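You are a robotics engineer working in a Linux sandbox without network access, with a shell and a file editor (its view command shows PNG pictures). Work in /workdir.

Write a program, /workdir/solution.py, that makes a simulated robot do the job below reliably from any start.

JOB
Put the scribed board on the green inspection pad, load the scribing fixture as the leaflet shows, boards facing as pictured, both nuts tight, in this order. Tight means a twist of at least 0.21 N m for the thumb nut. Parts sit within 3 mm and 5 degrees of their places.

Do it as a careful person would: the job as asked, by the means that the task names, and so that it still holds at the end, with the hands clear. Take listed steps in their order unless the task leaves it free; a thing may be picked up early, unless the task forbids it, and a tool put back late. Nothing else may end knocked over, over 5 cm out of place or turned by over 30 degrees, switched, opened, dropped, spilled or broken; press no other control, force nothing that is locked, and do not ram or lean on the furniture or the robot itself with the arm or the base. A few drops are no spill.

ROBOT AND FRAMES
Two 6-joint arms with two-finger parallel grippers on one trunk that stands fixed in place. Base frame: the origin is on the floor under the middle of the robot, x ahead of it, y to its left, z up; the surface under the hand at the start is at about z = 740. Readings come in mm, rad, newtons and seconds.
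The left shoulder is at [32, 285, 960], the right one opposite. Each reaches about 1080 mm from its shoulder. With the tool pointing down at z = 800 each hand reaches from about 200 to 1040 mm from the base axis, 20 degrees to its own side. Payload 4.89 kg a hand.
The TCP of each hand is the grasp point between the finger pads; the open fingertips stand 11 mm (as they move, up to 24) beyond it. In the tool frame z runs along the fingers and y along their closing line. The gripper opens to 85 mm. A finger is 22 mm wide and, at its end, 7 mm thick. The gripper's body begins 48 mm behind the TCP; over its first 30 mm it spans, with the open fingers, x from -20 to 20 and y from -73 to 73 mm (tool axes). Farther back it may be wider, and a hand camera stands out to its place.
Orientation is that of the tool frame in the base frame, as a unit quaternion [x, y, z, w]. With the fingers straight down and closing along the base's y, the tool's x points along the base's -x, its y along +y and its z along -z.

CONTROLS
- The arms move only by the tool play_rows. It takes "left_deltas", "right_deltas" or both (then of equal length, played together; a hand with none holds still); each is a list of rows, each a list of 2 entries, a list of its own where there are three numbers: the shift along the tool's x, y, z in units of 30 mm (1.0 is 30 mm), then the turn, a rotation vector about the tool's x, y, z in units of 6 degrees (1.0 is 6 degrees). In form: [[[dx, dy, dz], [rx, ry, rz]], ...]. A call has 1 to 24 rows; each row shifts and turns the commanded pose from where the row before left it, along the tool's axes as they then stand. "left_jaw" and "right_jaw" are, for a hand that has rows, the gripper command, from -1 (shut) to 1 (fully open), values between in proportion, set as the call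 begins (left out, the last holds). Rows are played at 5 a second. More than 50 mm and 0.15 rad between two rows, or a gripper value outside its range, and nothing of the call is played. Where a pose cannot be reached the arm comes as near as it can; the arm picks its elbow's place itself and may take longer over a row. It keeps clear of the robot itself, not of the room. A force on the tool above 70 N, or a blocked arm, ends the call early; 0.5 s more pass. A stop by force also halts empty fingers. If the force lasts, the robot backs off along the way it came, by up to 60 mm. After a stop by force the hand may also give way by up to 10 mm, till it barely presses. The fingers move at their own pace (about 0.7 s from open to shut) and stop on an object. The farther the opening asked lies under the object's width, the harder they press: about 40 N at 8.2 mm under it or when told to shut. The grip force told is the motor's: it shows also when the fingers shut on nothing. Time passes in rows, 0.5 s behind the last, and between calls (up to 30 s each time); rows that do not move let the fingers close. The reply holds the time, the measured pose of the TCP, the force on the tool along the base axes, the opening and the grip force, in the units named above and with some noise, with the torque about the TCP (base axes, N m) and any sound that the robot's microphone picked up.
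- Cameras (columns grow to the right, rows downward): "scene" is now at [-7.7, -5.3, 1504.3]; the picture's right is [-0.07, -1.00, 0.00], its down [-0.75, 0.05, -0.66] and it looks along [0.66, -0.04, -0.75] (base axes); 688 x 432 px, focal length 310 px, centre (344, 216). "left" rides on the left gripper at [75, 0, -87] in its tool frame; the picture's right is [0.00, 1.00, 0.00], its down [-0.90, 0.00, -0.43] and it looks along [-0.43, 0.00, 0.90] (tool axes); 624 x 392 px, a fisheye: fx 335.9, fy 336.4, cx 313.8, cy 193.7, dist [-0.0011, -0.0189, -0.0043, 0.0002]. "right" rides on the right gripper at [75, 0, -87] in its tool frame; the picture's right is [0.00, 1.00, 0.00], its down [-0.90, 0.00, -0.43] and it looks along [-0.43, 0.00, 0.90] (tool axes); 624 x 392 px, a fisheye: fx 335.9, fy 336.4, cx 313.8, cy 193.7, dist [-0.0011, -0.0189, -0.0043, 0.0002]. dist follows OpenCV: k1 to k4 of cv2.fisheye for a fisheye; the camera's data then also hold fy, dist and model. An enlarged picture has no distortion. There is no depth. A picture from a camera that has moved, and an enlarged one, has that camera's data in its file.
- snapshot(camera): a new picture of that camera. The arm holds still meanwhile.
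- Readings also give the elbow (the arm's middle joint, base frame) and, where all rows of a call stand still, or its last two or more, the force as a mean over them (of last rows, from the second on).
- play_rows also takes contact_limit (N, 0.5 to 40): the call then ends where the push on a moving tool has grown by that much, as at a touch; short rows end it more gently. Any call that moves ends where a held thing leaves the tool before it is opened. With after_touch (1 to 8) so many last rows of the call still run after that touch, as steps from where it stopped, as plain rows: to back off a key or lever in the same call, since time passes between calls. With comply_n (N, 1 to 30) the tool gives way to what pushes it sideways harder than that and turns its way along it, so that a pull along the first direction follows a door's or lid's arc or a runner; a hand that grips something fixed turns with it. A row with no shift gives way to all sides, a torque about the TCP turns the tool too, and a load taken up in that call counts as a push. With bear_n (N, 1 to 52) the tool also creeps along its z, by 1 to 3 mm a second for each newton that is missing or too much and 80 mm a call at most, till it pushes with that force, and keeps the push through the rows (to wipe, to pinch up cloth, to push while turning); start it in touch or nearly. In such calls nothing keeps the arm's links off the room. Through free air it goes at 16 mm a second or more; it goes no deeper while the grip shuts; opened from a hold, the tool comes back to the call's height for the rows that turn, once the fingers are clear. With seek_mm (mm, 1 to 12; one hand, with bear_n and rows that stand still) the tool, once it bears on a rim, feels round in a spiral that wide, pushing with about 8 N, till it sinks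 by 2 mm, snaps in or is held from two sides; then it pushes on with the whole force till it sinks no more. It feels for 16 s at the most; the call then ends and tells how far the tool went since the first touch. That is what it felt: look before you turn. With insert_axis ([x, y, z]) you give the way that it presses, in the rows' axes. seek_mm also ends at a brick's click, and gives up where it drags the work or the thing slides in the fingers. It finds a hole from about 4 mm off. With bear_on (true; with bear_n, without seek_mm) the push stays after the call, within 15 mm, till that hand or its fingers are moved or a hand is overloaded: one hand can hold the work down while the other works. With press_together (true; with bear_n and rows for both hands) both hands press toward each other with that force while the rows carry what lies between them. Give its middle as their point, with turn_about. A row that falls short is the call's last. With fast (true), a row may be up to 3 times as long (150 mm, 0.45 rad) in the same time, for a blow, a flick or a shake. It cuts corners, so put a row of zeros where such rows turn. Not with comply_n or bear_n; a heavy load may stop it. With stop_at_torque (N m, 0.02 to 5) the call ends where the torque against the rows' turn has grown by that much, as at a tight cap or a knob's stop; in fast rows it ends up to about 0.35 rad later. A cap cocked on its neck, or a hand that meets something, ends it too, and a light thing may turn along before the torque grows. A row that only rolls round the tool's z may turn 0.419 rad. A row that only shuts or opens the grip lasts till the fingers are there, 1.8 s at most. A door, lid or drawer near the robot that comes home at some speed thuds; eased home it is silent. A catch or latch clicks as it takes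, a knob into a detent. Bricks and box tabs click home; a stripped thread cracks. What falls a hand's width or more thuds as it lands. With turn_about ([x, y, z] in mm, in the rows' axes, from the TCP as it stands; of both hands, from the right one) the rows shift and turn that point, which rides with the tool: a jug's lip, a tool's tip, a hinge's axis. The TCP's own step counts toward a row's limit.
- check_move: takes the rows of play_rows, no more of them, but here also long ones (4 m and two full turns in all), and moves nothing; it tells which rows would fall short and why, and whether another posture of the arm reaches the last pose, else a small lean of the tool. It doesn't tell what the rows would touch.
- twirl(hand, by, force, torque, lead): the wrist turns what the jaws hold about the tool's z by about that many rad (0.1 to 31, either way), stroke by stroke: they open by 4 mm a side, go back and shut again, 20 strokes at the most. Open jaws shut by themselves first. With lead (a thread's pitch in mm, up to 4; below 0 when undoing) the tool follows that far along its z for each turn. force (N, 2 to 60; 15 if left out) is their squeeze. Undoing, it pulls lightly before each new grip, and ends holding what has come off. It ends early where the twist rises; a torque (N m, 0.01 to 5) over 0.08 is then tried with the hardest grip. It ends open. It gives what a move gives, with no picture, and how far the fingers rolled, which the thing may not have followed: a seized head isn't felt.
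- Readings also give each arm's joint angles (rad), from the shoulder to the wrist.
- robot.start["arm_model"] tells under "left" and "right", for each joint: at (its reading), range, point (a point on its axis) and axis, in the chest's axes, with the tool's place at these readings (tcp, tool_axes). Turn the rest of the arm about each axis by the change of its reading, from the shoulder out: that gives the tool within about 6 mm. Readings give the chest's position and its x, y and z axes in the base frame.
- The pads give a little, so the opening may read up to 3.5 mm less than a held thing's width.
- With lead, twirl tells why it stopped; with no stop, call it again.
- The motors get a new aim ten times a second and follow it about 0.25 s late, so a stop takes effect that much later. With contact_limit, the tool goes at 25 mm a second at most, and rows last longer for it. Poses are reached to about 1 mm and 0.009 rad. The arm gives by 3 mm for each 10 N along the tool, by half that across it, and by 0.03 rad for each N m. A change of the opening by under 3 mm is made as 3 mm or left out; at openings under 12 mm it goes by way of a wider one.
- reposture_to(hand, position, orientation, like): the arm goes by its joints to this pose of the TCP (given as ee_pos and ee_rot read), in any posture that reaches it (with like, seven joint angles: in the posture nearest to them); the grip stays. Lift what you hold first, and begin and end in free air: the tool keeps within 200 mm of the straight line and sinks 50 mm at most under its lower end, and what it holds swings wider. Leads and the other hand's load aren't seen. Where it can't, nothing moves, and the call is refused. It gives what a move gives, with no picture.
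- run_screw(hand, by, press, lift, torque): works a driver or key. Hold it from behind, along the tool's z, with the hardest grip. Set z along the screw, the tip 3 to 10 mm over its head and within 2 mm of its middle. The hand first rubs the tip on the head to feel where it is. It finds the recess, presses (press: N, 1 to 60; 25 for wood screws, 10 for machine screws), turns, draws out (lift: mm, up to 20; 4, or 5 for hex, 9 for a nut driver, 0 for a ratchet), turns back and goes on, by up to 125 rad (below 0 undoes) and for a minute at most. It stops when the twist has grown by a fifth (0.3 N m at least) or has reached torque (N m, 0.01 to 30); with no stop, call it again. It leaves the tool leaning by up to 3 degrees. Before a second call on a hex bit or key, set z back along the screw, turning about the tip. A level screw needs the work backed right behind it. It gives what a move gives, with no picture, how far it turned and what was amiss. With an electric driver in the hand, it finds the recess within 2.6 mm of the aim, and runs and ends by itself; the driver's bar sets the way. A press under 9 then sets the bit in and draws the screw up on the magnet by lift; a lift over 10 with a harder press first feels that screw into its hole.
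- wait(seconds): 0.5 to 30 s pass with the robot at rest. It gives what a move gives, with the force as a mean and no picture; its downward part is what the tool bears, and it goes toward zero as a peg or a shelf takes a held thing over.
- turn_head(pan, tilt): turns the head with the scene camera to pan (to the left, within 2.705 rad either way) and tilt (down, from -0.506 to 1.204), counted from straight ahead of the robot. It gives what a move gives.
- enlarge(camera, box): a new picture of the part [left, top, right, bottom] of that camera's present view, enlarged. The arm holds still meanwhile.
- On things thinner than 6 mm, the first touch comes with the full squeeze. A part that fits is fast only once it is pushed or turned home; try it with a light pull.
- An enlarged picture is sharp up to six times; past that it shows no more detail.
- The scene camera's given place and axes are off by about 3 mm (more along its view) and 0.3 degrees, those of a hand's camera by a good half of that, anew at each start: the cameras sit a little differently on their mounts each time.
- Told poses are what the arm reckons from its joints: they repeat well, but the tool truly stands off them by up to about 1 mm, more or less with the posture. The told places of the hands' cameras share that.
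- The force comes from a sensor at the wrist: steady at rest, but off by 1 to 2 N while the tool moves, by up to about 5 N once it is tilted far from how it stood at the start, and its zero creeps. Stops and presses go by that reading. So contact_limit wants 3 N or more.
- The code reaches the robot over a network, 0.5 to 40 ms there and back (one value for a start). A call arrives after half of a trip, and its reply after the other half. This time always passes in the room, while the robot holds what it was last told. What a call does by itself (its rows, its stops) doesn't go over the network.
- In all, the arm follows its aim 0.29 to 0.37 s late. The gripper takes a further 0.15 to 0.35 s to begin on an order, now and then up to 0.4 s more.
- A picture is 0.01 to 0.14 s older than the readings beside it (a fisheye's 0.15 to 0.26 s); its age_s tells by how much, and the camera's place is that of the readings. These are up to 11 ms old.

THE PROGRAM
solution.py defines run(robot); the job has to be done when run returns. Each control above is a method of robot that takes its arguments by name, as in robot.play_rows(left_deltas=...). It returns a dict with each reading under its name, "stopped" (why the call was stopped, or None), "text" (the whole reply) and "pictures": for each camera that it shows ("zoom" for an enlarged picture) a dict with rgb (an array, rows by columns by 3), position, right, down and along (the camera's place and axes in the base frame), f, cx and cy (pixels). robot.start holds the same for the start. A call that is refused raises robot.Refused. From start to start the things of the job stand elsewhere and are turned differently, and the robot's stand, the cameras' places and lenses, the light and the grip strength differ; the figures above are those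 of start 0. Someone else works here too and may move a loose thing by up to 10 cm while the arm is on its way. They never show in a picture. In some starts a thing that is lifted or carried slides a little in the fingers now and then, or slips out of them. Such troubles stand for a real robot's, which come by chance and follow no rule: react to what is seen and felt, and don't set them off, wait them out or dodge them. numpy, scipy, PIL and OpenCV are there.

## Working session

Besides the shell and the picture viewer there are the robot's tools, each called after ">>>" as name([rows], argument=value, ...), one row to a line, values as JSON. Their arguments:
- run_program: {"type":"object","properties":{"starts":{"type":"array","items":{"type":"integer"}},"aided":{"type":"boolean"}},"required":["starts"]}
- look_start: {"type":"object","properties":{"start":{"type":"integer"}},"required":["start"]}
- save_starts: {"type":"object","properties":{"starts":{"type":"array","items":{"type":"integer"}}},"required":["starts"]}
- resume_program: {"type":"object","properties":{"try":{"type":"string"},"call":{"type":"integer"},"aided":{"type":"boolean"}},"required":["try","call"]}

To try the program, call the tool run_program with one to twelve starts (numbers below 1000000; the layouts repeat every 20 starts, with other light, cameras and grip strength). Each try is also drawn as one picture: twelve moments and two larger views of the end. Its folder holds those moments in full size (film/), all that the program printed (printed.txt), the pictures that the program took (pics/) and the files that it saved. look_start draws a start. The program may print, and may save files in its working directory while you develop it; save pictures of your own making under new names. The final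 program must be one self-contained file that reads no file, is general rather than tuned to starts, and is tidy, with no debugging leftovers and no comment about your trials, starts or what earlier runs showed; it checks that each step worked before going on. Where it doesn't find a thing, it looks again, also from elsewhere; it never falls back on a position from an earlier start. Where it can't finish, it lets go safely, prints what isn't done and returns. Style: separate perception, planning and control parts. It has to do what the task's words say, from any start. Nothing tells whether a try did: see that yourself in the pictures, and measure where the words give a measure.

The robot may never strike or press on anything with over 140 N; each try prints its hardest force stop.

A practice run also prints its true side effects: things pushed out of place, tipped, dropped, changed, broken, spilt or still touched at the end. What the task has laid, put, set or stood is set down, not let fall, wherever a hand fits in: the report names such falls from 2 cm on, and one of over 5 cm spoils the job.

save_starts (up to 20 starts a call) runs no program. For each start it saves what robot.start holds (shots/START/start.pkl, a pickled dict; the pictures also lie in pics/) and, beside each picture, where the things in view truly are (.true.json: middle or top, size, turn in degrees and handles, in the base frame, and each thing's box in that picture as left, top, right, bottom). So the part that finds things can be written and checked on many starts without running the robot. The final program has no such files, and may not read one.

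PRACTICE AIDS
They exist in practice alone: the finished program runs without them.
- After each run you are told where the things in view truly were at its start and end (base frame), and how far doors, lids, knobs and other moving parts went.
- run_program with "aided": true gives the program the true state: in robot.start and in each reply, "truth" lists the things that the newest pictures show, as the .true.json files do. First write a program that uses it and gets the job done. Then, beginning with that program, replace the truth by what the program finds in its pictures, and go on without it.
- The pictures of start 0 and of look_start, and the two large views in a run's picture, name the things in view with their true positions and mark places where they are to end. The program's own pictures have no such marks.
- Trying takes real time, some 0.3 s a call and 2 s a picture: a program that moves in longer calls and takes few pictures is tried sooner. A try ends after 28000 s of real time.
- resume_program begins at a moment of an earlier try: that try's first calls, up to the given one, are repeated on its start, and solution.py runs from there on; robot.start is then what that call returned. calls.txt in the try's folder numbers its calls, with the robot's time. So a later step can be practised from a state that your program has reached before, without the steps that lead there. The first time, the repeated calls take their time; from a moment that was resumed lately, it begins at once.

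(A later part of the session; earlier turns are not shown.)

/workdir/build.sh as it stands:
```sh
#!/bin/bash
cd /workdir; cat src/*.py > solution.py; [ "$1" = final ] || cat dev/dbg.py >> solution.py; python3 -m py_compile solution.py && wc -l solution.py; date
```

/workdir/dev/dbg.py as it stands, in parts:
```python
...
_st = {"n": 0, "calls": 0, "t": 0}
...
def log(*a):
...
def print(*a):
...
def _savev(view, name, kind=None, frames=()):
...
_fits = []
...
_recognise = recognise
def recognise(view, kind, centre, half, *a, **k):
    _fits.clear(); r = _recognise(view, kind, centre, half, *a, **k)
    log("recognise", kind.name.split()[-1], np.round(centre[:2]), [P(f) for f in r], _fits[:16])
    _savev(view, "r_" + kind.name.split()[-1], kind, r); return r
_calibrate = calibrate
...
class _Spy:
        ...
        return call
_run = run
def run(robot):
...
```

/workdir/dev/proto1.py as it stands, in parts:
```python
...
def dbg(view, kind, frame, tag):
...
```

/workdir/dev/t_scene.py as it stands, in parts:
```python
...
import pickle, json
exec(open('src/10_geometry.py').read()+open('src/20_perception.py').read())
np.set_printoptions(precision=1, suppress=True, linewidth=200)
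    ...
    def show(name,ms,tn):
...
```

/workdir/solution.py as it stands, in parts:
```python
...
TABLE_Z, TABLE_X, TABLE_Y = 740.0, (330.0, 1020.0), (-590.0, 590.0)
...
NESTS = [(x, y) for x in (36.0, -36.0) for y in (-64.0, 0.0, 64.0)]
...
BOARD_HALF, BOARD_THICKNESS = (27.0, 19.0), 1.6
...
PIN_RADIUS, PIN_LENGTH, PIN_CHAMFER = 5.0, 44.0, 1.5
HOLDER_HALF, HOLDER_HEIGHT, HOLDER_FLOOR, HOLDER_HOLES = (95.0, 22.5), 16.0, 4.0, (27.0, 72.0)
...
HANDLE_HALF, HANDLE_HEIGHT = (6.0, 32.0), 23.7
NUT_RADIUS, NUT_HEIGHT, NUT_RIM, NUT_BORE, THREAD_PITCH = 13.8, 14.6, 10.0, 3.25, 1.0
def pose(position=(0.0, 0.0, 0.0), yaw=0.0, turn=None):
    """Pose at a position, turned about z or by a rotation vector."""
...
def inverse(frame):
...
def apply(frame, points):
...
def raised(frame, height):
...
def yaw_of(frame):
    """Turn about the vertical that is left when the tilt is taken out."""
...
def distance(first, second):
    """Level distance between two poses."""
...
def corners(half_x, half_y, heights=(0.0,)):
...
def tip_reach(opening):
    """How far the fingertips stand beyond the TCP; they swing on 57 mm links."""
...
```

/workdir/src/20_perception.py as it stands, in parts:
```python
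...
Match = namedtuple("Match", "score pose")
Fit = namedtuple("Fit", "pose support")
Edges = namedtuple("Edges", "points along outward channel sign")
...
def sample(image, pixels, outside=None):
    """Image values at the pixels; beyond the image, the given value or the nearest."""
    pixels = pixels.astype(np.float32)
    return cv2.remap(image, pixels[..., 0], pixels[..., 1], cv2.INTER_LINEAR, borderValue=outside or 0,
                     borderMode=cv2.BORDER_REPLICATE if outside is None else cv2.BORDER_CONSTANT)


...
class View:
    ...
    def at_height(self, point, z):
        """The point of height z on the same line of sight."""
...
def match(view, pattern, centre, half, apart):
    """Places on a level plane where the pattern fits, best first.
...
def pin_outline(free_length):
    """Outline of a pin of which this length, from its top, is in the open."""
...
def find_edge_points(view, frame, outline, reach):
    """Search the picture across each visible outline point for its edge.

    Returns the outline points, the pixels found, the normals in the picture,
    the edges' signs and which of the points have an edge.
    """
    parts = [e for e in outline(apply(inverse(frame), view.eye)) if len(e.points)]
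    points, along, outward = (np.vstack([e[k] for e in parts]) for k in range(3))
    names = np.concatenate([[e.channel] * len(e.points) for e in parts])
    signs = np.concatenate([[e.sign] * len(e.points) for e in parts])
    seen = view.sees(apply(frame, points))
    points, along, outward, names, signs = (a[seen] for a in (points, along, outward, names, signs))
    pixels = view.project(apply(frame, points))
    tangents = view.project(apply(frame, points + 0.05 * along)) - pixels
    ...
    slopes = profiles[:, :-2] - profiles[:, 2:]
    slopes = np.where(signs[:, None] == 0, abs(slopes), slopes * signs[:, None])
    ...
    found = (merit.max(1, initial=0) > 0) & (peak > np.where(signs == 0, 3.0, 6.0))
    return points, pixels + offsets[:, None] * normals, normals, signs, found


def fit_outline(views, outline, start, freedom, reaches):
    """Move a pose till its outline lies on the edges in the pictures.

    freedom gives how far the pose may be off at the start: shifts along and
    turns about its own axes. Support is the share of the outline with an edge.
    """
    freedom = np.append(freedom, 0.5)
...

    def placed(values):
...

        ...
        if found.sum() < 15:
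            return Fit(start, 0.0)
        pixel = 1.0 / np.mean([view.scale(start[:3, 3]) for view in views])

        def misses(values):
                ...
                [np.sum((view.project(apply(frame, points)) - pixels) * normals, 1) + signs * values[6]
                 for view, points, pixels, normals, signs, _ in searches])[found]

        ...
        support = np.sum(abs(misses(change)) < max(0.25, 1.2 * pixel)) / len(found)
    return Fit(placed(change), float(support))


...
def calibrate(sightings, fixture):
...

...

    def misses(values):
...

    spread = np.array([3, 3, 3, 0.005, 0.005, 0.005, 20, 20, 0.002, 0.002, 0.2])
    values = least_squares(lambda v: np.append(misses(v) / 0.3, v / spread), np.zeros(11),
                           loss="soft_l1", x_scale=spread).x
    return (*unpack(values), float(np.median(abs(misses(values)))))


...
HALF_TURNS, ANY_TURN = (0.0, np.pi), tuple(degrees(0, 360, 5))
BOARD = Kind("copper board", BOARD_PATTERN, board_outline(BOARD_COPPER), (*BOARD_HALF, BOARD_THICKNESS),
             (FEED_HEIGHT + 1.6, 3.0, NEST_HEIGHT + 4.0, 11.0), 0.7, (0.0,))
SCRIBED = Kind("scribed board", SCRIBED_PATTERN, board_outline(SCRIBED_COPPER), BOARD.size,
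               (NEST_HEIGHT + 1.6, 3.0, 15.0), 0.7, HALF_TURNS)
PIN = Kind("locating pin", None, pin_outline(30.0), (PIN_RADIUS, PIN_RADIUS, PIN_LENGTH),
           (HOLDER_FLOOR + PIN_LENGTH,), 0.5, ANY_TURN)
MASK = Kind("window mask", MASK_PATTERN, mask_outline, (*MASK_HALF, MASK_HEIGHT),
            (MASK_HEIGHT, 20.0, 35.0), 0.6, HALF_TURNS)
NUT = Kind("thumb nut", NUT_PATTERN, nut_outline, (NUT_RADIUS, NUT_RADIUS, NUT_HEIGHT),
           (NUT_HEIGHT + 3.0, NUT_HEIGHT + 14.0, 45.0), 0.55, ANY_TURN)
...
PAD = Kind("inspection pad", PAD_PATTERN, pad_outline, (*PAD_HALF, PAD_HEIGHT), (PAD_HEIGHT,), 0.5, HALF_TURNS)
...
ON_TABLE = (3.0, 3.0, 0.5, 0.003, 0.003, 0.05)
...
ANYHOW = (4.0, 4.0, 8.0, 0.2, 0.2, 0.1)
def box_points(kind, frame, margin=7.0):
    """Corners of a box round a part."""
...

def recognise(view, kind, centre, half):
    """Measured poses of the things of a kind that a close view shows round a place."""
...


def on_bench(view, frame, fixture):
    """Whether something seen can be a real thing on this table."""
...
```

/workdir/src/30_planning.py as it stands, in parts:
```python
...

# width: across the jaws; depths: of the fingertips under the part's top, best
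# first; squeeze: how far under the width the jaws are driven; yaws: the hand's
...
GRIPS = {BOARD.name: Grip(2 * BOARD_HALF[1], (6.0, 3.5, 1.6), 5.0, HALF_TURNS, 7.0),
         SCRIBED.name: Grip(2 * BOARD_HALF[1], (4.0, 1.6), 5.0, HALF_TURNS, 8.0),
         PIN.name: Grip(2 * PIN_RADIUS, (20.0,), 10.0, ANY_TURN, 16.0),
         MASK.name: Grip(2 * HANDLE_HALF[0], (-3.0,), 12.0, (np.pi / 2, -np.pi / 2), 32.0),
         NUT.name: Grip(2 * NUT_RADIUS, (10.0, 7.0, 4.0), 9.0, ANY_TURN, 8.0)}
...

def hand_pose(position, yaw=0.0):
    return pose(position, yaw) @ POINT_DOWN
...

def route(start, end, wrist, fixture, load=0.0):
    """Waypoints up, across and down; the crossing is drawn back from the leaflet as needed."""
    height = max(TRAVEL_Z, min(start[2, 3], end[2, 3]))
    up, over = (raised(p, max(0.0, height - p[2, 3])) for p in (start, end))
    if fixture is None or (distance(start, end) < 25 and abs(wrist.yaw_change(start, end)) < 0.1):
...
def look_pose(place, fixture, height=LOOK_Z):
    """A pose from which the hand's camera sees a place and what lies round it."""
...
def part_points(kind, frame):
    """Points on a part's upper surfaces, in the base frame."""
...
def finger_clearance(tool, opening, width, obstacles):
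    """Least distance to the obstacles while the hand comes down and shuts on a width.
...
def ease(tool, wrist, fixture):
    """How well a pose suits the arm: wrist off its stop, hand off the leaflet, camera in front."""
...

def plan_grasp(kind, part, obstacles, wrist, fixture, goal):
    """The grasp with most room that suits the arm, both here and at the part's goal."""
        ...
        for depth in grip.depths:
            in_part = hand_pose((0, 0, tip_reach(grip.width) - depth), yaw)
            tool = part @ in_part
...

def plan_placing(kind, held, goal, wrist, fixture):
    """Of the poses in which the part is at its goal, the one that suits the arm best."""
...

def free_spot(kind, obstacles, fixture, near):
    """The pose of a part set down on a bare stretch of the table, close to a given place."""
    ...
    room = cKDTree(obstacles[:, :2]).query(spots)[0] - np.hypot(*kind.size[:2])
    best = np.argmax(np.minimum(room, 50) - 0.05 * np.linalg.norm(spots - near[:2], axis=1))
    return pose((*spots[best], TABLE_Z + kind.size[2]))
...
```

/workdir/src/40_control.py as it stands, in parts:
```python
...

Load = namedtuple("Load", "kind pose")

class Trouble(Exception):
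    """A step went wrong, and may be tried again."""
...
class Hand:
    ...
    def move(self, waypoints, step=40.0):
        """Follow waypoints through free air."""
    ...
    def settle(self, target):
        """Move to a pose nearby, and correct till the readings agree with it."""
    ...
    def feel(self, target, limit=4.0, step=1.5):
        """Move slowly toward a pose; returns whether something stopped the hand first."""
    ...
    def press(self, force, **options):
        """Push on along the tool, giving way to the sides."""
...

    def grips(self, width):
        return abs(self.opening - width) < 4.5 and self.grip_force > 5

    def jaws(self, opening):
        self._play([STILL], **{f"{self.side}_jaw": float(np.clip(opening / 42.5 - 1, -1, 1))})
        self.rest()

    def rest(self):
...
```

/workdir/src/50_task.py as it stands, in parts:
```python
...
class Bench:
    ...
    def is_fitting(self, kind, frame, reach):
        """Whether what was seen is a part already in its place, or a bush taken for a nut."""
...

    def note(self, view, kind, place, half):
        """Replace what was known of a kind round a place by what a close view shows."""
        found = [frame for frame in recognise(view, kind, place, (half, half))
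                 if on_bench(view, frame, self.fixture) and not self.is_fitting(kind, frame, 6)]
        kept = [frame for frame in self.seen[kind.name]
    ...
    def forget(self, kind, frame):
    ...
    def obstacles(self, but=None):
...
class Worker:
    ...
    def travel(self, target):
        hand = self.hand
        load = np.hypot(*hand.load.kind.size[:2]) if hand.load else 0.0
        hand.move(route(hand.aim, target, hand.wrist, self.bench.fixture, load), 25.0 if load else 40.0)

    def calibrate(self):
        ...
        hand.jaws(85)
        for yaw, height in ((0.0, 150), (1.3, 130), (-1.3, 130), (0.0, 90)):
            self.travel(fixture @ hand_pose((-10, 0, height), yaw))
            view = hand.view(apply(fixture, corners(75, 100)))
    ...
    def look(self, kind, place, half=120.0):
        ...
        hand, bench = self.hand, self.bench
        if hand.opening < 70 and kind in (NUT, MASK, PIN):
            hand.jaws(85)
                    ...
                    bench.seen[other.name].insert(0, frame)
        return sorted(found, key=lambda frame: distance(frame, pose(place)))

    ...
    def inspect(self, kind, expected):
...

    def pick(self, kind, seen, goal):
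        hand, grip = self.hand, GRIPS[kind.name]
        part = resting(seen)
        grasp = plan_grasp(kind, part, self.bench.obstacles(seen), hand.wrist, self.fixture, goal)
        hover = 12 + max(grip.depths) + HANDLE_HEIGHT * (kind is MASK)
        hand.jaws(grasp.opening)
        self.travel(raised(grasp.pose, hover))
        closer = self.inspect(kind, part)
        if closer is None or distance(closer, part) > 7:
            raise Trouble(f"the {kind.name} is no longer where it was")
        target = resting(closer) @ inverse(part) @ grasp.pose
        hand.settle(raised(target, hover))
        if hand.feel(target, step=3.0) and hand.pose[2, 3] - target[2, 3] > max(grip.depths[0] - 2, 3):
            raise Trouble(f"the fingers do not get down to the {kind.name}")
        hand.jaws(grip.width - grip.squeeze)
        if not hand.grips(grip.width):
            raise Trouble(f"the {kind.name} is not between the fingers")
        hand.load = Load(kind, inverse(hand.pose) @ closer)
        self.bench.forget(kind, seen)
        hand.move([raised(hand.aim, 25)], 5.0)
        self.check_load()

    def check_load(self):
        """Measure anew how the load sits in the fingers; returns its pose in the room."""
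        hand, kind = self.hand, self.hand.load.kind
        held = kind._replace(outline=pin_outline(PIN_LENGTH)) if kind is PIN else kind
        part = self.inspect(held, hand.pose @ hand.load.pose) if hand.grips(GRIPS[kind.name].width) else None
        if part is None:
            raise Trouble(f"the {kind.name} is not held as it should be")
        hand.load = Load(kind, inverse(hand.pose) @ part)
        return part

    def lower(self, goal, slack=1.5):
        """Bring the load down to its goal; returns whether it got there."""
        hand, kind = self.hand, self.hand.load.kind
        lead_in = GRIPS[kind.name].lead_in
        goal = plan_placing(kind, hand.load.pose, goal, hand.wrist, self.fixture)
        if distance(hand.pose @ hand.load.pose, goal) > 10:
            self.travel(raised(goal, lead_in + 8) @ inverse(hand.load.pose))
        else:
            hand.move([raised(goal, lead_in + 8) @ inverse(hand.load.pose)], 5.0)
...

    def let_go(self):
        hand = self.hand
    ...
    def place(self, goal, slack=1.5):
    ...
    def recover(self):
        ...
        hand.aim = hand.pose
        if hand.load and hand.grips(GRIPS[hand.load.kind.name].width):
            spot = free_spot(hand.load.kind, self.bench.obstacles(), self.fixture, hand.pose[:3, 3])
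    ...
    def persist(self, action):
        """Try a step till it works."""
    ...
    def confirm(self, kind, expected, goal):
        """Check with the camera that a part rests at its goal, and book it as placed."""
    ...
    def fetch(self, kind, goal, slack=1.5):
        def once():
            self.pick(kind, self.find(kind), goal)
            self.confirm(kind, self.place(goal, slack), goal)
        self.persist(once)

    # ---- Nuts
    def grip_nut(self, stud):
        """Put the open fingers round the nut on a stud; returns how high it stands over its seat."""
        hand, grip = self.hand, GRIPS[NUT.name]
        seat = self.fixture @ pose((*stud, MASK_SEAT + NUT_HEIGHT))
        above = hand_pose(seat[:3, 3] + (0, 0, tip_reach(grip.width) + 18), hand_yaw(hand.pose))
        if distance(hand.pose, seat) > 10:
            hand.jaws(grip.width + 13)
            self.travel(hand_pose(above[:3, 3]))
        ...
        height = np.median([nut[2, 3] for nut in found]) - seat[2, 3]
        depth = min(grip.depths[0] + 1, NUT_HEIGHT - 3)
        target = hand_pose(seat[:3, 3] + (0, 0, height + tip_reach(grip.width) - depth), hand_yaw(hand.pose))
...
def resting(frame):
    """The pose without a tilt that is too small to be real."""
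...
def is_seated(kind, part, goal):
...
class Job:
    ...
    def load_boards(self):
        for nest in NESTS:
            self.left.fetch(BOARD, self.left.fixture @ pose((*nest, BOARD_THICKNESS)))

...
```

View /workdir/out/a.png

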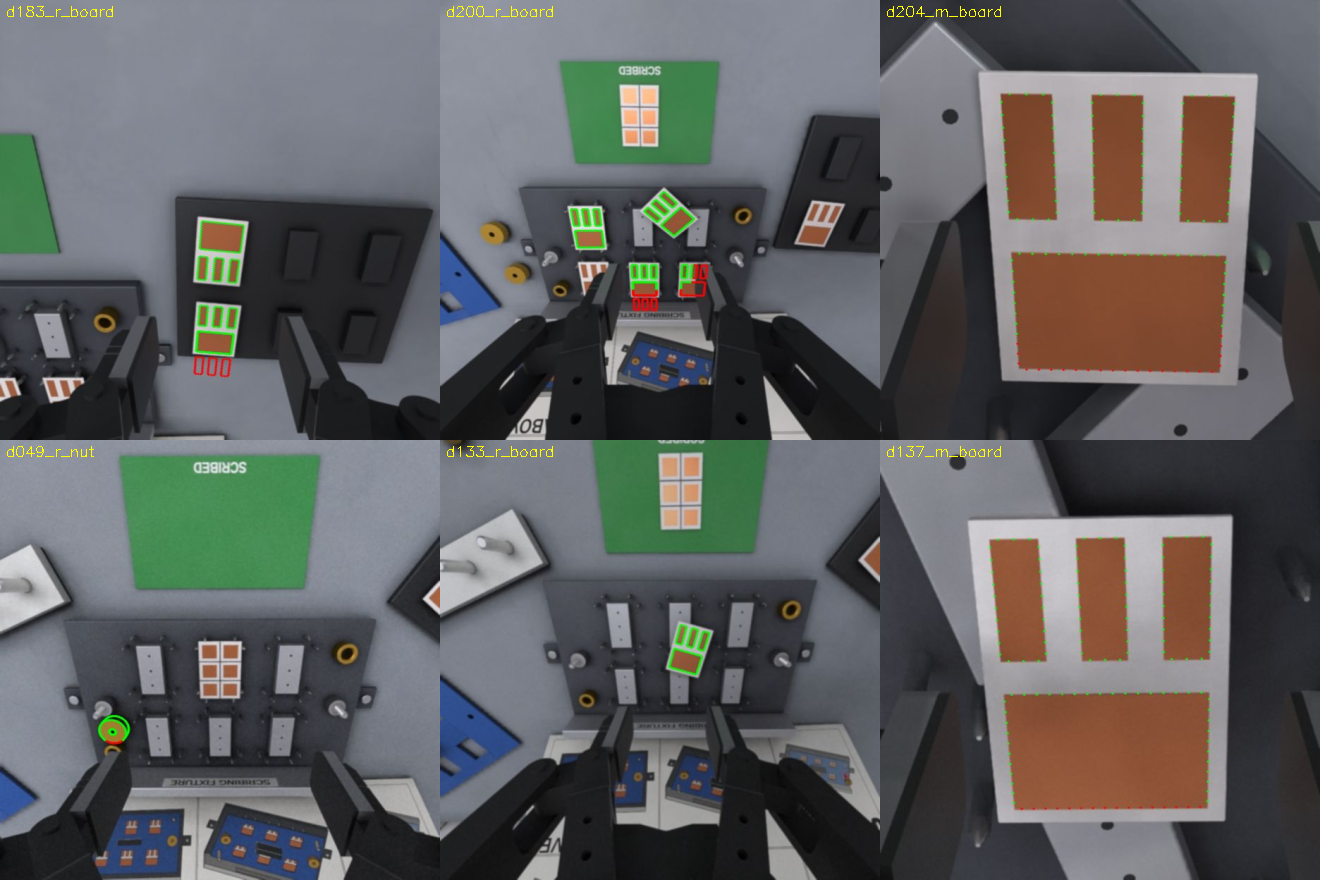

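```bash
cd /workdir && python3 - <<'EOF'
p=open('src/20_perception.py').read()
p=p.replace('Fit = namedtuple("Fit", "pose support")','Fit = namedtuple("Fit", "pose support visible")')
p=p.replace('''    Returns the outline points, the pixels found, the normals in the picture,
    the edges' signs and which of the points have an edge.
''','''    Returns which points are visible and, for those, the points, the pixels found,
    the normals in the picture, the edges' signs and which of them have an edge.
''')
p=p.replace("    return points, pixels + offsets[:, None] * normals, normals, signs, found","    return seen, points, pixels + offsets[:, None] * normals, normals, signs, found")
p=p.replace("for view, points, pixels, normals, signs, _ in searches]","for view, _, points, pixels, normals, signs, _ in searches]")
p=p.replace("return Fit(start, 0.0)","return Fit(start, 0.0, 0.0)")
p=p.replace("return Fit(placed(change), float(support))","return Fit(placed(change), float(support), np.mean([search[1].mean() for search in searches]))")
p=p.replace("turns about its own axes. Support is the share of the outline with an edge.","turns about its own axes. Support is the share of the visible outline with an edge.")
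p=p.replace('''    pixels = pixels.astype(np.float32)
''','''    if not pixels.size:
        return np.zeros(pixels.shape[:-1])
    pixels = pixels.astype(np.float32)
''')
i=p.index("def recognise("); j=p.index("def on_bench(")
p=p[:i]+'''def recognise(views, kind, centre, half):
    """Measured poses of the things of a kind that two close views show round a place."""
    if kind is PIN:
        holes = [pose(apply(holder, (side * along, 0, PIN.heights[0] - HOLDER_HEIGHT)))
                 for holder in recognise(views, HOLDER, centre, half) for side in (-1, 1) for along in HOLDER_HOLES]
        fits = [fit_outline(views, PIN.outline, hole, (1, 1, 1, 0.02, 0.02, 0.001), (2, 1, 0.6)) for hole in holes]
        return [fit.pose for fit in fits if fit.support >= PIN.support]
    freedom = ON_TABLE if kind in (HOLDER, PAD) else ANYHOW
    level, apart = (*centre[:2], TABLE_Z + kind.heights[0]), 1.4 * min(kind.size[:2])
    poses = []
    for view in views:
        for found in match(view, kind.pattern, level, half, apart)[:12]:
            starts = [pose(view.at_height(found.pose[:3, 3], TABLE_Z + height), yaw_of(found.pose))
                      for height in kind.heights]
            if any(distance(start, other) < 6 for start in starts for other in poses):
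                continue
            fits = []
            for start in starts:
                fits.append(fit_outline(views, kind.outline, start, freedom, (4, 3, 2, 1, 0.6)))
                if fits[-1].support > 0.93:
                    break
            fit = max(fits, key=lambda fit: fit.support)
            if (fit.support >= kind.support and fit.support * fit.visible >= 0.75 * kind.support and
                    all(distance(fit.pose, other) > 6 for other in poses)):
                poses.append(fit.pose)
    return poses


'''+p[j:]
p=p.replace('''    values = least_squares(lambda v: np.append(misses(v) / 0.3, v / spread), np.zeros(11),
                           loss="soft_l1", x_scale=spread).x''','''    values = least_squares(lambda v: np.append(np.arcsinh(misses(v) / 0.4), v / spread), np.zeros(11),
                           x_scale=spread).x''')
open('src/20_perception.py','w').write(p)

q=open('src/30_planning.py').read()
i=q.index("# width: across the jaws"); j=q.index("def hand_pose(")
q=q[:i]+'''# A way to hold a part: the tool's pose in the part's frame, and the width between the jaws.
Hold = namedtuple("Hold", "pose width merit")
Grasp = namedtuple("Grasp", "pose width opening room")

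# The last, slow stretch on a part's way down to its place.
LEAD_IN = {BOARD.name: 7.0, SCRIBED.name: 8.0, PIN.name: 16.0, MASK.name: 32.0, NUT.name: 8.0}

TRAVEL_Z = TABLE_Z + 110.0
LOOK_Z = TABLE_Z + 170.0
PARKING = {"left": (470.0, 400.0, TABLE_Z + 300.0), "right": (470.0, -430.0, TABLE_Z + 300.0)}


'''+q[j:]
q=q.replace('''def route(start, end, wrist, fixture, load=0.0):
    """Waypoints up, across and down; the crossing is drawn back from the leaflet as needed."""
    height = max(TRAVEL_Z, min(start[2, 3], end[2, 3]))
''','''def route(start, end, wrist, fixture, load=0.0, height=TRAVEL_Z):
    """Waypoints up, across and down; the crossing is drawn back from the leaflet as needed."""
    height = max(height, min(start[2, 3], end[2, 3]))
''')
i=q.index("def plan_grasp("); j=q.index("def plan_placing(")
q=q[:i]+'''def hold(width, tips, yaw, merit):
    """The hold that has the middle of the shut fingertips at a point of the part."""
    return Hold(pose(tips, yaw) @ hand_pose((0, 0, tip_reach(width))), width, merit)


def holds(kind):
    if kind is MASK:
        return [hold(2 * HANDLE_HALF[0], (0, 0, 3.0), yaw + np.pi / 2, 0.0) for yaw in HALF_TURNS]
    if kind is PIN:
        return [hold(2 * PIN_RADIUS, (0, 0, -20.0), yaw, 0.0) for yaw in ANY_TURN]
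    if kind is NUT:
        return [hold(2 * NUT_RADIUS, (0, 0, -depth), yaw, 0.5 * depth) for yaw in ANY_TURN for depth in (10, 7, 4)]
    depths = (3.5, 2.0) if kind is SCRIBED else (6.0, 3.5, 2.0)
    return ([hold(2 * BOARD_HALF[1], (x, 0, -depth), yaw, min(1.5 * depth, 5 + 0.2 * depth) - 0.2 * abs(x))
             for yaw in HALF_TURNS for depth in depths for x in range(-20, 21, 5)] +
            [hold(2 * BOARD_HALF[0], (0, y, -depth), yaw + np.pi / 2, min(1.5 * depth, 5) - 2 - 0.2 * abs(y))
             for yaw in HALF_TURNS for depth in depths for y in range(-12, 13, 4)])


def near(obstacles, frame, reach=75.0):
    return obstacles[np.linalg.norm(obstacles[:, :2] - frame[:2, 3], axis=1) < reach]


def can_place(tool, width, obstacles):
    """Whether the fingers have room to come down and open where the part is to go."""
    return finger_clearance(tool, width + 6, width, near(obstacles, tool)) > 0.5


def plan_grasp(kind, part, obstacles, wrist, fixture, goal):
    """The grasp with most room that suits the arm, both here and at the part's goal."""
    around = near(obstacles, part)
    options = []
    for option in holds(kind):
        tool, width = part @ option.pose, option.width
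        lowest = apply(tool, corners(11, width / 2 + 7, (tip_reach(width),)))[:, 2].min()
        merit = option.merit + ease(tool, wrist, fixture) + 6 * min(lowest + 2.5 - TABLE_Z, 0)
        if kind is BOARD:
            there = goal @ option.pose
            merit += 2 * ease(there, wrist, fixture) + 5 * can_place(there, width, obstacles)
        for play in (12.0, 6.0):
            room = finger_clearance(tool, width + play, width, around)
            options.append((merit + 6 * min(room, 1.5) + min(room, 4.0) + 0.15 * play,
                            Grasp(tool, width, width + play, room)))
    return max(options, key=lambda option: option[0])[1]


def hang(tool, load):
    """How far the lowest point of the fingers and their load lies under the TCP."""
    points = np.vstack([box_points(load.kind, load.pose, 0.0), corners(11, load.width / 2 + 8, (tip_reach(load.width),))])
    return tool[2, 3] - apply(tool, points)[:, 2].min()


'''+q[j:]
q=q.replace("def free_spot(kind, obstacles, fixture, near):","def free_spot(kind, obstacles, fixture, place):").replace("spots - near[:2]","spots - place[:2]")
open('src/30_planning.py','w').write(q)

c=open('src/40_control.py').read()
c=c.replace('namedtuple("Load", "kind pose")','namedtuple("Load", "kind pose width")')
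c=c.replace('''    def grips(self, width):
        return abs(self.opening - width) < 4.5 and self.grip_force > 5
''','''    def grips(self, width):
        return abs(self.opening - width) < 3.5 and self.grip_force > 5

    def holds_load(self):
        return self.load is not None and self.grips(self.load.width)
''')
open('src/40_control.py','w').write(c)

t=open('src/50_task.py').read()
t=t.replace('''    def note(self, view, kind, place, half):
        """Replace what was known of a kind round a place by what a close view shows."""
        found = [frame for frame in recognise(view, kind, place, (half, half))
                 if on_bench(view, frame, self.fixture) and not self.is_fitting(kind, frame, 6)]''','''    def note(self, views, kind, place, half):
        """Replace what was known of a kind round a place by what close views show."""
        found = [frame for frame in recognise(views, kind, place, (half, half))
                 if on_bench(views[0], frame, self.fixture) and
                 not any(other is kind and is_seated(kind, frame, goal) for other, goal in self.placed)]''')
t=t.replace('''        hand = self.hand
        load = np.hypot(*hand.load.kind.size[:2]) if hand.load else 0.0
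        hand.move(route(hand.aim, target, hand.wrist, self.bench.fixture, load), 25.0 if load else 40.0)
''','''        """Go to a pose; a load is carried slowly, and no higher than it has to be."""
        hand, bench = self.hand, self.bench
        if hand.load is None:
            hand.move(route(hand.aim, target, hand.wrist, bench.fixture))
        else:
            height = bench.obstacles()[:, 2].max() + 7 + max(hang(tool, hand.load) for tool in (hand.aim, target))
            radius = np.hypot(*hand.load.kind.size[:2])
            hand.move(route(hand.aim, target, hand.wrist, bench.fixture, radius, height), 20.0)
''')
t=t.replace('''        for yaw, height in ((0.0, 150), (1.3, 130), (-1.3, 130), (0.0, 90)):
            self.travel(fixture @ hand_pose((-10, 0, height), yaw))''','''        for position, yaw in (((-10, 0, 150), 0.0), ((-10, 0, 130), 1.3), ((-10, 0, 130), -1.3),
                              ((-10, -80, 110), 0.0), ((-10, 80, 110), 0.0), ((-10, 0, 90), 0.0)):
            self.travel(fixture @ hand_pose(position, yaw))''')
i=t.index("        if hand.opening < 70 and"); j=t.index("        return sorted(found, key=lambda frame: distance(frame, pose(place)))")
t=t[:i]+'''        if hand.opening < 80:
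            hand.jaws(85)
        sides = [look_pose(place + (0, y, 0), self.fixture, LOOK_Z + 40 * (kind is MASK)) for y in (-40, 40)]
        views = []
        for tool in sorted(sides, key=lambda tool: distance(tool, hand.pose)):
            self.travel(tool)
            views.append(hand.view(place + corners(*2 * [half + 0.5 * max(kind.size[:2]) + 40 * (kind is PIN)])))
        found = bench.note(views, kind, place, half)
        for other in (HOLDER, MASK, NUT):
            close = [frame for frame in bench.seen[other.name]
                     if any(distance(frame, part) < max(other.size) + 60 for part in found)]
            if other is not kind and close:
                for frame in recognise(views, other, close[0][:3, 3], (30, 30))[:1]:
                    bench.forget(other, close[0])
                    bench.seen[other.name].insert(0, frame)
'''+t[j:]
i=t.index("    def pick(self"); j=t.index("    def let_go(self")
t=t[:i]+'''    def pick(self, kind, seen, goal):
        hand = self.hand
        part = resting(seen)
        grasp = plan_grasp(kind, part, self.bench.obstacles(seen), hand.wrist, self.fixture, goal)
        top = part_points(kind, part)[:, 2].max()
        hover = top + 12 - apply(grasp.pose, (0, 0, tip_reach(grasp.width)))[2]
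        hand.jaws(grasp.opening)
        self.travel(raised(grasp.pose, hover))
        closer = self.inspect(kind, part)
        if closer is None or distance(closer, part) > 5:
            raise Trouble(f"the {kind.name} is no longer where it was")
        target = resting(closer) @ inverse(part) @ grasp.pose
        hand.settle(raised(target, hover))
        if hand.feel(target, step=3.0) and hand.pose[2, 3] - target[2, 3] > 6:
            raise Trouble(f"the fingers do not get down to the {kind.name}")
        hand.jaws(grasp.width - (5 if kind in (BOARD, SCRIBED) else 12))
        if not hand.grips(grasp.width):
            raise Trouble(f"the {kind.name} is not between the fingers")
        hand.load = Load(kind, inverse(hand.pose) @ closer, grasp.width)
        self.bench.forget(kind, seen)
        hand.move([raised(hand.aim, 18)], 4.5)
        self.check_load()

    def check_load(self):
        """Measure anew how the load sits in the fingers; returns its pose in the room."""
        hand, kind = self.hand, self.hand.load.kind
        held = kind._replace(outline=pin_outline(PIN_LENGTH)) if kind is PIN else kind
        part = self.inspect(held, hand.pose @ hand.load.pose) if hand.holds_load() else None
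        if part is None:
            raise Trouble(f"the {kind.name} is not held as it should be")
        hand.load = hand.load._replace(pose=inverse(hand.pose) @ part)
        return part

    def lower(self, goal, slack=1.5):
        """Bring the load down to its goal; returns whether it got there."""
        hand, kind = self.hand, self.hand.load.kind
        lead_in = LEAD_IN[kind.name]
        goal = plan_placing(kind, hand.load.pose, goal, hand.wrist, self.fixture)
        if kind is BOARD and not can_place(goal @ inverse(hand.load.pose), hand.load.width, self.bench.obstacles()):
            raise Trouble(f"the {kind.name} has to be gripped anew")
        if distance(hand.pose @ hand.load.pose, goal) > 10:
            self.travel(raised(goal, lead_in + 8) @ inverse(hand.load.pose))
        else:
            hand.move([raised(goal, lead_in + 8) @ inverse(hand.load.pose)], 5.0)
        self.check_load()
        target = goal @ inverse(hand.load.pose)
        hand.settle(raised(target, lead_in))
        hand.feel(raised(target, -1.5), limit=5.0, step=1.0)
        hand.rest()
        for options in ({"comply_n": 2}, {"comply_n": 2}, {"seek_mm": 4}):
            if hand.pose[2, 3] - target[2, 3] < slack or not hand.holds_load():
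                break
            hand.press(6, **options)
        return self.check_load()[2, 3] - goal[2, 3] < slack + 0.5

'''+t[j:]
t=t.replace("        if hand.load and hand.grips(GRIPS[hand.load.kind.name].width):","        if hand.holds_load():")
t=t.replace('''        hand, grip = self.hand, GRIPS[NUT.name]
''','''        hand, width = self.hand, 2 * NUT_RADIUS
''').replace("tip_reach(grip.width)","tip_reach(width)").replace("hand.jaws(grip.width + 13)","hand.jaws(width + 13)").replace("depth = min(grip.depths[0] + 1, NUT_HEIGHT - 3)","depth = NUT_HEIGHT - 3.5")
t=t.replace('''        for nest in NESTS:
            self.left.fetch(BOARD, self.left.fixture @ pose((*nest, BOARD_THICKNESS)))''','''        for nest in NESTS:
            self.left.fetch(BOARD, self.left.fixture @ pose((*nest, BOARD_THICKNESS)))''')
t=t.replace('''            self.confirm(kind, self.place(goal, slack), goal)
        self.persist(once)''','''            self.confirm(kind, self.place(goal, slack), goal)
        if not self.bench.is_fitting(kind, goal, 15):
            self.persist(once)''')
open('src/50_task.py','w').write(t)

d=open('dev/dbg.py').read()
d=d.replace('''def recognise(view, kind, centre, half, *a, **k):
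    _fits.clear(); r = _recognise(view, kind, centre, half, *a, **k)''','''def recognise(views, kind, centre, half, *a, **k):
    _fits.clear(); r = _recognise(views, kind, centre, half, *a, **k)''').replace('''    _savev(view, "r_" + kind.name.split()[-1], kind, r); return r''','''    for i, view in enumerate(views): _savev(view, "r%d_" % i + kind.name.split()[-1], kind, r)
    return r''')
i=d.index("_run = run")
d=d[:i]+'''_KINDS = {k.name: k for k in list(globals().values()) if isinstance(k, Kind)}
import io, base64, zlib
class _Pk(pickle.Pickler):
    def persistent_id(s, o):
        if isinstance(o, _Spy): return "robot"
        if isinstance(o, Kind): return o.name
def _state(job):
    objs = dict(bench=job.bench, left=job.left, right=job.right, lh=job.left.hand, rh=job.right.hand, lc=job.left.hand.camera, rc=job.right.hand.camera, sc=job.bench.camera)
    st = {}
    for n, o in objs.items():
        st[n] = {k: (("Load", *v) if isinstance(v, Load) else ({**v, "rgb": np.zeros(v["rgb"].shape[:2] + (0,))} if k == "lens" else (vars(v) if k == "wrist" else v))) for k, v in vars(o).items() if k not in ("robot", "hands", "camera", "hand", "bench")}
    return st
def _checkpoint():
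    job = _st.get("job")
    if job is not None:
        with open("state%03d.pkl" % _st["calls"], "wb") as f: _Pk(f).dump((len(job.steps), _st["calls"], _state(job)))
        log("checkpoint")
def _restore(spy, blob):
    class U(pickle.Unpickler):
        def persistent_load(s, i): return spy if i == "robot" else _KINDS[i]
    n, _st["calls"], st = U(io.BytesIO(zlib.decompress(base64.b64decode(blob)))).load()
    new = lambda c: c.__new__(c)
    objs = dict(bench=new(Bench), left=new(Worker), right=new(Worker), lh=new(Hand), rh=new(Hand), lc=new(Camera), rc=new(Camera), sc=new(Camera))
    for name, o in objs.items():
        for k, v in st[name].items():
            if k == "wrist": w = new(Wrist); vars(w).update(v); v = w
            if isinstance(v, tuple) and v and isinstance(v[0], str) and v[0] == "Load": v = Load(*v[1:])
            setattr(o, k, v)
        o.robot = spy
    b = objs["bench"]; b.hands = objs["lh"], objs["rh"]; b.camera = objs["sc"]
    for w, h, c in (("left", "lh", "lc"), ("right", "rh", "rc")):
        objs[w].hand, objs[w].bench, objs[h].camera = objs[h], b, objs[c]
    g = globals(); keep = g["Hand"], g["Bench"], g["Worker"]
    g["Hand"] = lambda r, side: objs[side[0] + "h"]; g["Bench"] = lambda *a: b; g["Worker"] = lambda h, *a: objs[h.side]
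    job = _Job(spy); g["Hand"], g["Bench"], g["Worker"] = keep
    job.steps = job.steps[len(job.steps) - n:]
    return job
for _n in ("find", "recover"):
    def _mk(f):
        def g(self, *a, **k):
            _checkpoint(); return f(self, *a, **k)
        return g
    setattr(Worker, _n, _mk(getattr(Worker, _n)))
_Job = Job
_BLOB = None
_HOOK = None
def Job(spy):
    job = _st["job"] = _restore(spy, _BLOB) if _BLOB else _Job(spy)
    if _HOOK: _HOOK(job)
    return job
_run = run
def run(robot):
    _run(_Spy(robot))
'''
open('dev/dbg.py','w').write(d)
EOF
cat > resume.sh <<'EOF'
#!/bin/bash
# resume.sh try call [hookfile]
cd /workdir; ./build.sh
python3 - "$@" <<'PY'
import sys,zlib,base64
b=base64.b64encode(zlib.compress(open('runs/%s/state%03d.pkl'%(sys.argv[1],int(sys.argv[2])),'rb').read())).decode()
with open('solution.py','a') as f:
    f.write('_BLOB = "%s"\n'%b)
    if len(sys.argv)>3: f.write(open(sys.argv[3]).read())
PY
EOF
chmod +x resume.sh
cat > dev/sum.py <<'EOF'
import sys,re,glob
for d in sorted(glob.glob('/workdir/runs/%s*'%sys.argv[1])):
    try: L=open(d+'/log.txt').read().split('\n')
    except: continue
    print('==',d.split('/')[-1],L[-2][:14])
    last=''
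    for l in L:
        if ' grasp ' in l: last=l[:110]
        if re.search('STOP|PRINT|SOUND',l) and 'Trying again: the left hand did not' not in l and 'Trying again: the right hand did not' not in l:
            print('  ',l.replace('; the commanded pose is now the measured one','')[:170], '| after', last.split(' grasp ')[-1][:12] if 'STOP' in l else '')
EOF
./build.sh
```

```text
1536 solution.py
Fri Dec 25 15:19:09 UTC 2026
```

>>> run_program(starts=[1,2,3,4])

```text
start 1: the program ran to its end; ended at 951 s after 439 calls; force stops 0; side effects: none; picture: runs/012_start1/film.png
truly, at the start (base frame, mm): scribed board middle [679.0, 30.0, 765.0], turned -90.0 degrees; green inspection pad top [565.0, 30.0, 742.0], turned 90.0 degrees; small copper board middle [682.0, 364.0, 759.0], turned -91.0 degrees; small copper board middle [679.0, 300.0, 759.0], turned 85.0 degrees; small copper board middle [676.0, 236.0, 759.0], turned -96.0 degrees; small copper board middle [610.0, 368.0, 759.0], turned 90.0 degrees; small copper board middle [607.0, 304.0, 759.0], turned -92.0 degrees; small copper board middle [604.0, 240.0, 759.0], turned 84.0 degrees; window mask middle [792.0, -339.0, 755.0], turned 109.0 degrees; locating pin middle [447.0, -150.0, 766.0], turned 115.0 degrees; locating pin middle [466.0, -190.0, 766.0], turned 115.0 degrees; thumb nut middle [691.0, -157.0, 747.0], turned -71.0 degrees; thumb nut middle [751.0, -146.0, 747.0], turned -94.0 degrees; feed plate middle [643.0, 302.0, 749.0], turned -93.0 degrees; pin holder middle [478.0, -215.0, 748.0], turned -65.0 degrees
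truly, at the end (base frame, mm): scribed board middle [564.0, 29.0, 743.0], turned -90.0 degrees; green inspection pad top [565.0, 30.0, 742.0], turned 90.0 degrees; small copper board middle [751.0, 94.0, 765.0], turned -90.0 degrees; small copper board middle [679.0, -34.0, 765.0], turned -90.0 degrees; small copper board middle [679.0, 94.0, 765.0], turned -90.0 degrees; small copper board middle [751.0, 30.0, 765.0], turned -90.0 degrees; small copper board middle [751.0, -34.0, 765.0], turned -90.0 degrees; small copper board middle [679.0, 30.0, 765.0], turned -90.0 degrees; window mask middle [715.0, 30.0, 780.0], turned 90.0 degrees; locating pin middle [767.0, -83.0, 776.0], turned 116.0 degrees; locating pin middle [663.0, 143.0, 776.0], turned 116.0 degrees; thumb nut middle [715.0, -83.0, 779.0], turned 83.0 degrees; thumb nut middle [715.0, 143.0, 779.0], turned 36.0 degrees; feed plate middle [643.0, 302.0, 749.0], turned -93.0 degrees; pin holder middle [478.0, -215.0, 748.0], turned -65.0 degrees; red board pack middle [625.0, -720.0, 750.0], turned -94.0 degrees

start 2: the program ran to its end; ended at 460 s after 369 calls; force stops 0; side effects: none; picture: runs/012_start2/film.png
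truly, at the start (base frame, mm): scribed board middle [679.0, 30.0, 765.0], turned -90.0 degrees; green inspection pad top [565.0, 30.0, 742.0], turned 90.0 degrees; small copper board middle [673.0, 342.0, 759.0], turned -119.0 degrees; small copper board middle [640.0, 287.0, 759.0], turned 57.0 degrees; small copper board middle [607.0, 232.0, 759.0], turned -124.0 degrees; small copper board middle [611.0, 379.0, 759.0], turned 62.0 degrees; small copper board middle [578.0, 324.0, 759.0], turned -120.0 degrees; small copper board middle [545.0, 269.0, 759.0], turned 56.0 degrees; window mask middle [865.0, -351.0, 755.0], turned 123.0 degrees; locating pin middle [607.0, -133.0, 766.0], turned 111.0 degrees; locating pin middle [623.0, -175.0, 766.0], turned 111.0 degrees; thumb nut middle [741.0, -78.0, 761.0], turned -73.0 degrees; thumb nut middle [638.0, -310.0, 747.0], turned 12.0 degrees; pin holder middle [633.0, -200.0, 748.0], turned -69.0 degrees; feed plate middle [609.0, 306.0, 749.0], turned -121.0 degrees; leaflet middle [924.0, 58.0, 873.0], turned -88.0 degrees
truly, at the end (base frame, mm): scribed board middle [565.0, 30.0, 743.0], turned -90.0 degrees; green inspection pad top [565.0, 30.0, 742.0], turned 90.0 degrees; small copper board middle [679.0, 30.0, 765.0], turned -90.0 degrees; small copper board middle [679.0, -34.0, 765.0], turned -90.0 degrees; small copper board middle [751.0, 94.0, 765.0], turned -90.0 degrees; small copper board middle [751.0, 30.0, 765.0], turned -90.0 degrees; small copper board middle [751.0, -34.0, 765.0], turned -90.0 degrees; small copper board middle [698.0, 130.0, 772.0], turned -71.0 degrees; window mask middle [865.0, -351.0, 755.0], turned 123.0 degrees; locating pin middle [607.0, -133.0, 766.0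], turned 111.0 degrees; locating pin middle [623.0, -175.0, 766.0], turned 111.0 degrees; thumb nut middle [518.0, -160.0, 747.0], turned -63.0 degrees; thumb nut middle [638.0, -310.0, 747.0], turned 12.0 degrees; feed plate middle [609.0, 306.0, 749.0], turned -121.0 degrees; pin holder middle [633.0, -200.0, 748.0], turned -69.0 degrees; red board pack middle [625.0, -720.0, 750.0], turned -94.0 degrees
#197 Trying again: the left hand did not arrive: stopped in row 19 (left hand): the held thing left the tool; the commanded pose is now the measured one
#347 Trying again: the left hand did not arrive: out of reach
#351 Trying again: the left hand did not arrive: out of reach
#355 Trying again: the left hand did not arrive: out of reach
#359 Trying again: the left hand did not arrive: out of reach
#363 Trying again: the left hand did not arrive: out of reach
#367 Trying again: the left hand did not arrive: out of reach
#367 Stopped: the left hand did not arrive: out of reach. Not done: six boards in the nests; two pins in the bushes; the mask on the pins; both nuts tight.

start 3: the program ran to its end; ended at 971 s after 436 calls; force stops 0; side effects: none; picture: runs/012_start3/film.png
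truly, at the start (base frame, mm): scribed board middle [729.0, -20.0, 765.0], turned -90.0 degrees; green inspection pad top [615.0, -20.0, 742.0], turned 90.0 degrees; small copper board middle [694.0, 358.0, 759.0], turned -106.0 degrees; small copper board middle [674.0, 298.0, 759.0], turned 70.0 degrees; small copper board middle [653.0, 237.0, 759.0], turned -111.0 degrees; small copper board middle [626.0, 381.0, 759.0], turned 75.0 degrees; small copper board middle [605.0, 320.0, 759.0], turned -107.0 degrees; small copper board middle [585.0, 260.0, 759.0], turned 69.0 degrees; window mask middle [908.0, -387.0, 755.0], turned 109.0 degrees; locating pin middle [550.0, -146.0, 766.0], turned 104.0 degrees; locating pin middle [561.0, -190.0, 766.0], turned 104.0 degrees; thumb nut middle [652.0, -395.0, 747.0], turned 85.0 degrees; thumb nut middle [550.0, -353.0, 747.0], turned -126.0 degrees; feed plate middle [640.0, 309.0, 749.0], turned -108.0 degrees; pin holder middle [568.0, -216.0, 748.0], turned -76.0 degrees; leaflet middle [971.0, 100.0, 873.0], turned -85.0 degrees
truly, at the end (base frame, mm): scribed board middle [613.0, -20.0, 743.0], turned -90.0 degrees; green inspection pad top [615.0, -20.0, 742.0], turned 90.0 degrees; small copper board middle [729.0, -20.0, 765.0], turned -90.0 degrees; small copper board middle [801.0, 44.0, 765.0], turned -90.0 degrees; small copper board middle [729.0, 44.0, 765.0], turned -90.0 degrees; small copper board middle [729.0, -84.0, 765.0], turned -90.0 degrees; small copper board middle [801.0, -84.0, 765.0], turned -90.0 degrees; small copper board middle [801.0, -20.0, 765.0], turned -90.0 degrees; window mask middle [765.0, -20.0, 780.0], turned 90.0 degrees; locating pin middle [817.0, -133.0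, 776.0], turned 105.0 degrees; locating pin middle [713.0, 93.0, 776.0], turned 104.0 degrees; thumb nut middle [765.0, -133.0, 779.0], turned -131.0 degrees; thumb nut middle [765.0, 93.0, 779.0], turned 12.0 degrees; feed plate middle [640.0, 309.0, 749.0], turned -108.0 degrees; pin holder middle [568.0, -216.0, 748.0], turned -76.0 degrees

start 4: the program ran to its end; ended at 599 s after 479 calls; force stops 0; side effects: none; picture: runs/012_start4/film.png
truly, at the start (base frame, mm): scribed board middle [729.0, -20.0, 765.0], turned -90.0 degrees; green inspection pad top [615.0, -20.0, 742.0], turned 90.0 degrees; small copper board middle [828.0, 320.0, 759.0], turned -88.0 degrees; small copper board middle [829.0, 256.0, 759.0], turned 88.0 degrees; small copper board middle [829.0, 192.0, 759.0], turned -93.0 degrees; small copper board middle [756.0, 319.0, 759.0], turned 93.0 degrees; small copper board middle [757.0, 255.0, 759.0], turned -89.0 degrees; small copper board middle [757.0, 191.0, 759.0], turned 87.0 degrees; window mask middle [902.0, -395.0, 755.0], turned 138.0 degrees; locating pin middle [602.0, -188.0, 766.0], turned 51.0 degrees; locating pin middle [574.0, -224.0, 766.0], turned 51.0 degrees; thumb nut middle [808.0, 10.0, 761.0], turned -78.0 degrees; thumb nut middle [660.0, -409.0, 747.0], turned -147.0 degrees; pin holder middle [557.0, -245.0, 748.0], turned -129.0 degrees; feed plate middle [793.0, 255.0, 749.0], turned -90.0 degrees; leaflet middle [986.0, 39.0, 873.0], turned -88.0 degrees
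truly, at the end (base frame, mm): scribed board middle [614.0, -20.0, 743.0], turned -90.0 degrees; green inspection pad top [615.0, -20.0, 742.0], turned 90.0 degrees; small copper board middle [729.0, -20.0, 765.0], turned -90.0 degrees; small copper board middle [801.0, -20.0, 765.0], turned -90.0 degrees; small copper board middle [729.0, -84.0, 765.0], turned -90.0 degrees; small copper board middle [729.0, 44.0, 765.0], turned -90.0 degrees; small copper board middle [801.0, -84.0, 765.0], turned -90.0 degrees; small copper board middle [801.0, 44.0, 765.0], turned -90.0 degrees; window mask middle [902.0, -395.0, 755.0], turned 138.0 degrees; locating pin middle [707.0, 179.0, 750.0], turned 84.0 degrees; locating pin middle [713.0, 93.0, 776.0], turned 58.0 degrees; thumb nut middle [619.0, 141.0, 747.0], turned -77.0 degrees; thumb nut middle [660.0, -409.0, 747.0], turned -147.0 degrees; pin holder middle [557.0, -245.0, 748.0], turned -129.0 degrees
truly, parts that move: brown mailer left inner wall turns from 90 (shut) to 0 (open) degrees: 0 at the start, 0 to 0 on the way, 0 at the end
#324 Trying again: the locating pin does not rest in its place
#352 Trying again: the right hand did not arrive: out of reach
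#354 Trying again: the right hand did not arrive: out of reach
#401 Trying again: the right hand did not arrive: out of reach
#439 Trying again: the right hand did not arrive: out of reach
#477 Trying again: the right hand did not arrive: out of reach
#477 Stopped: the right hand did not arrive: out of reach. Not done: two pins in the bushes; the mask on the pins; both nuts tight.
```

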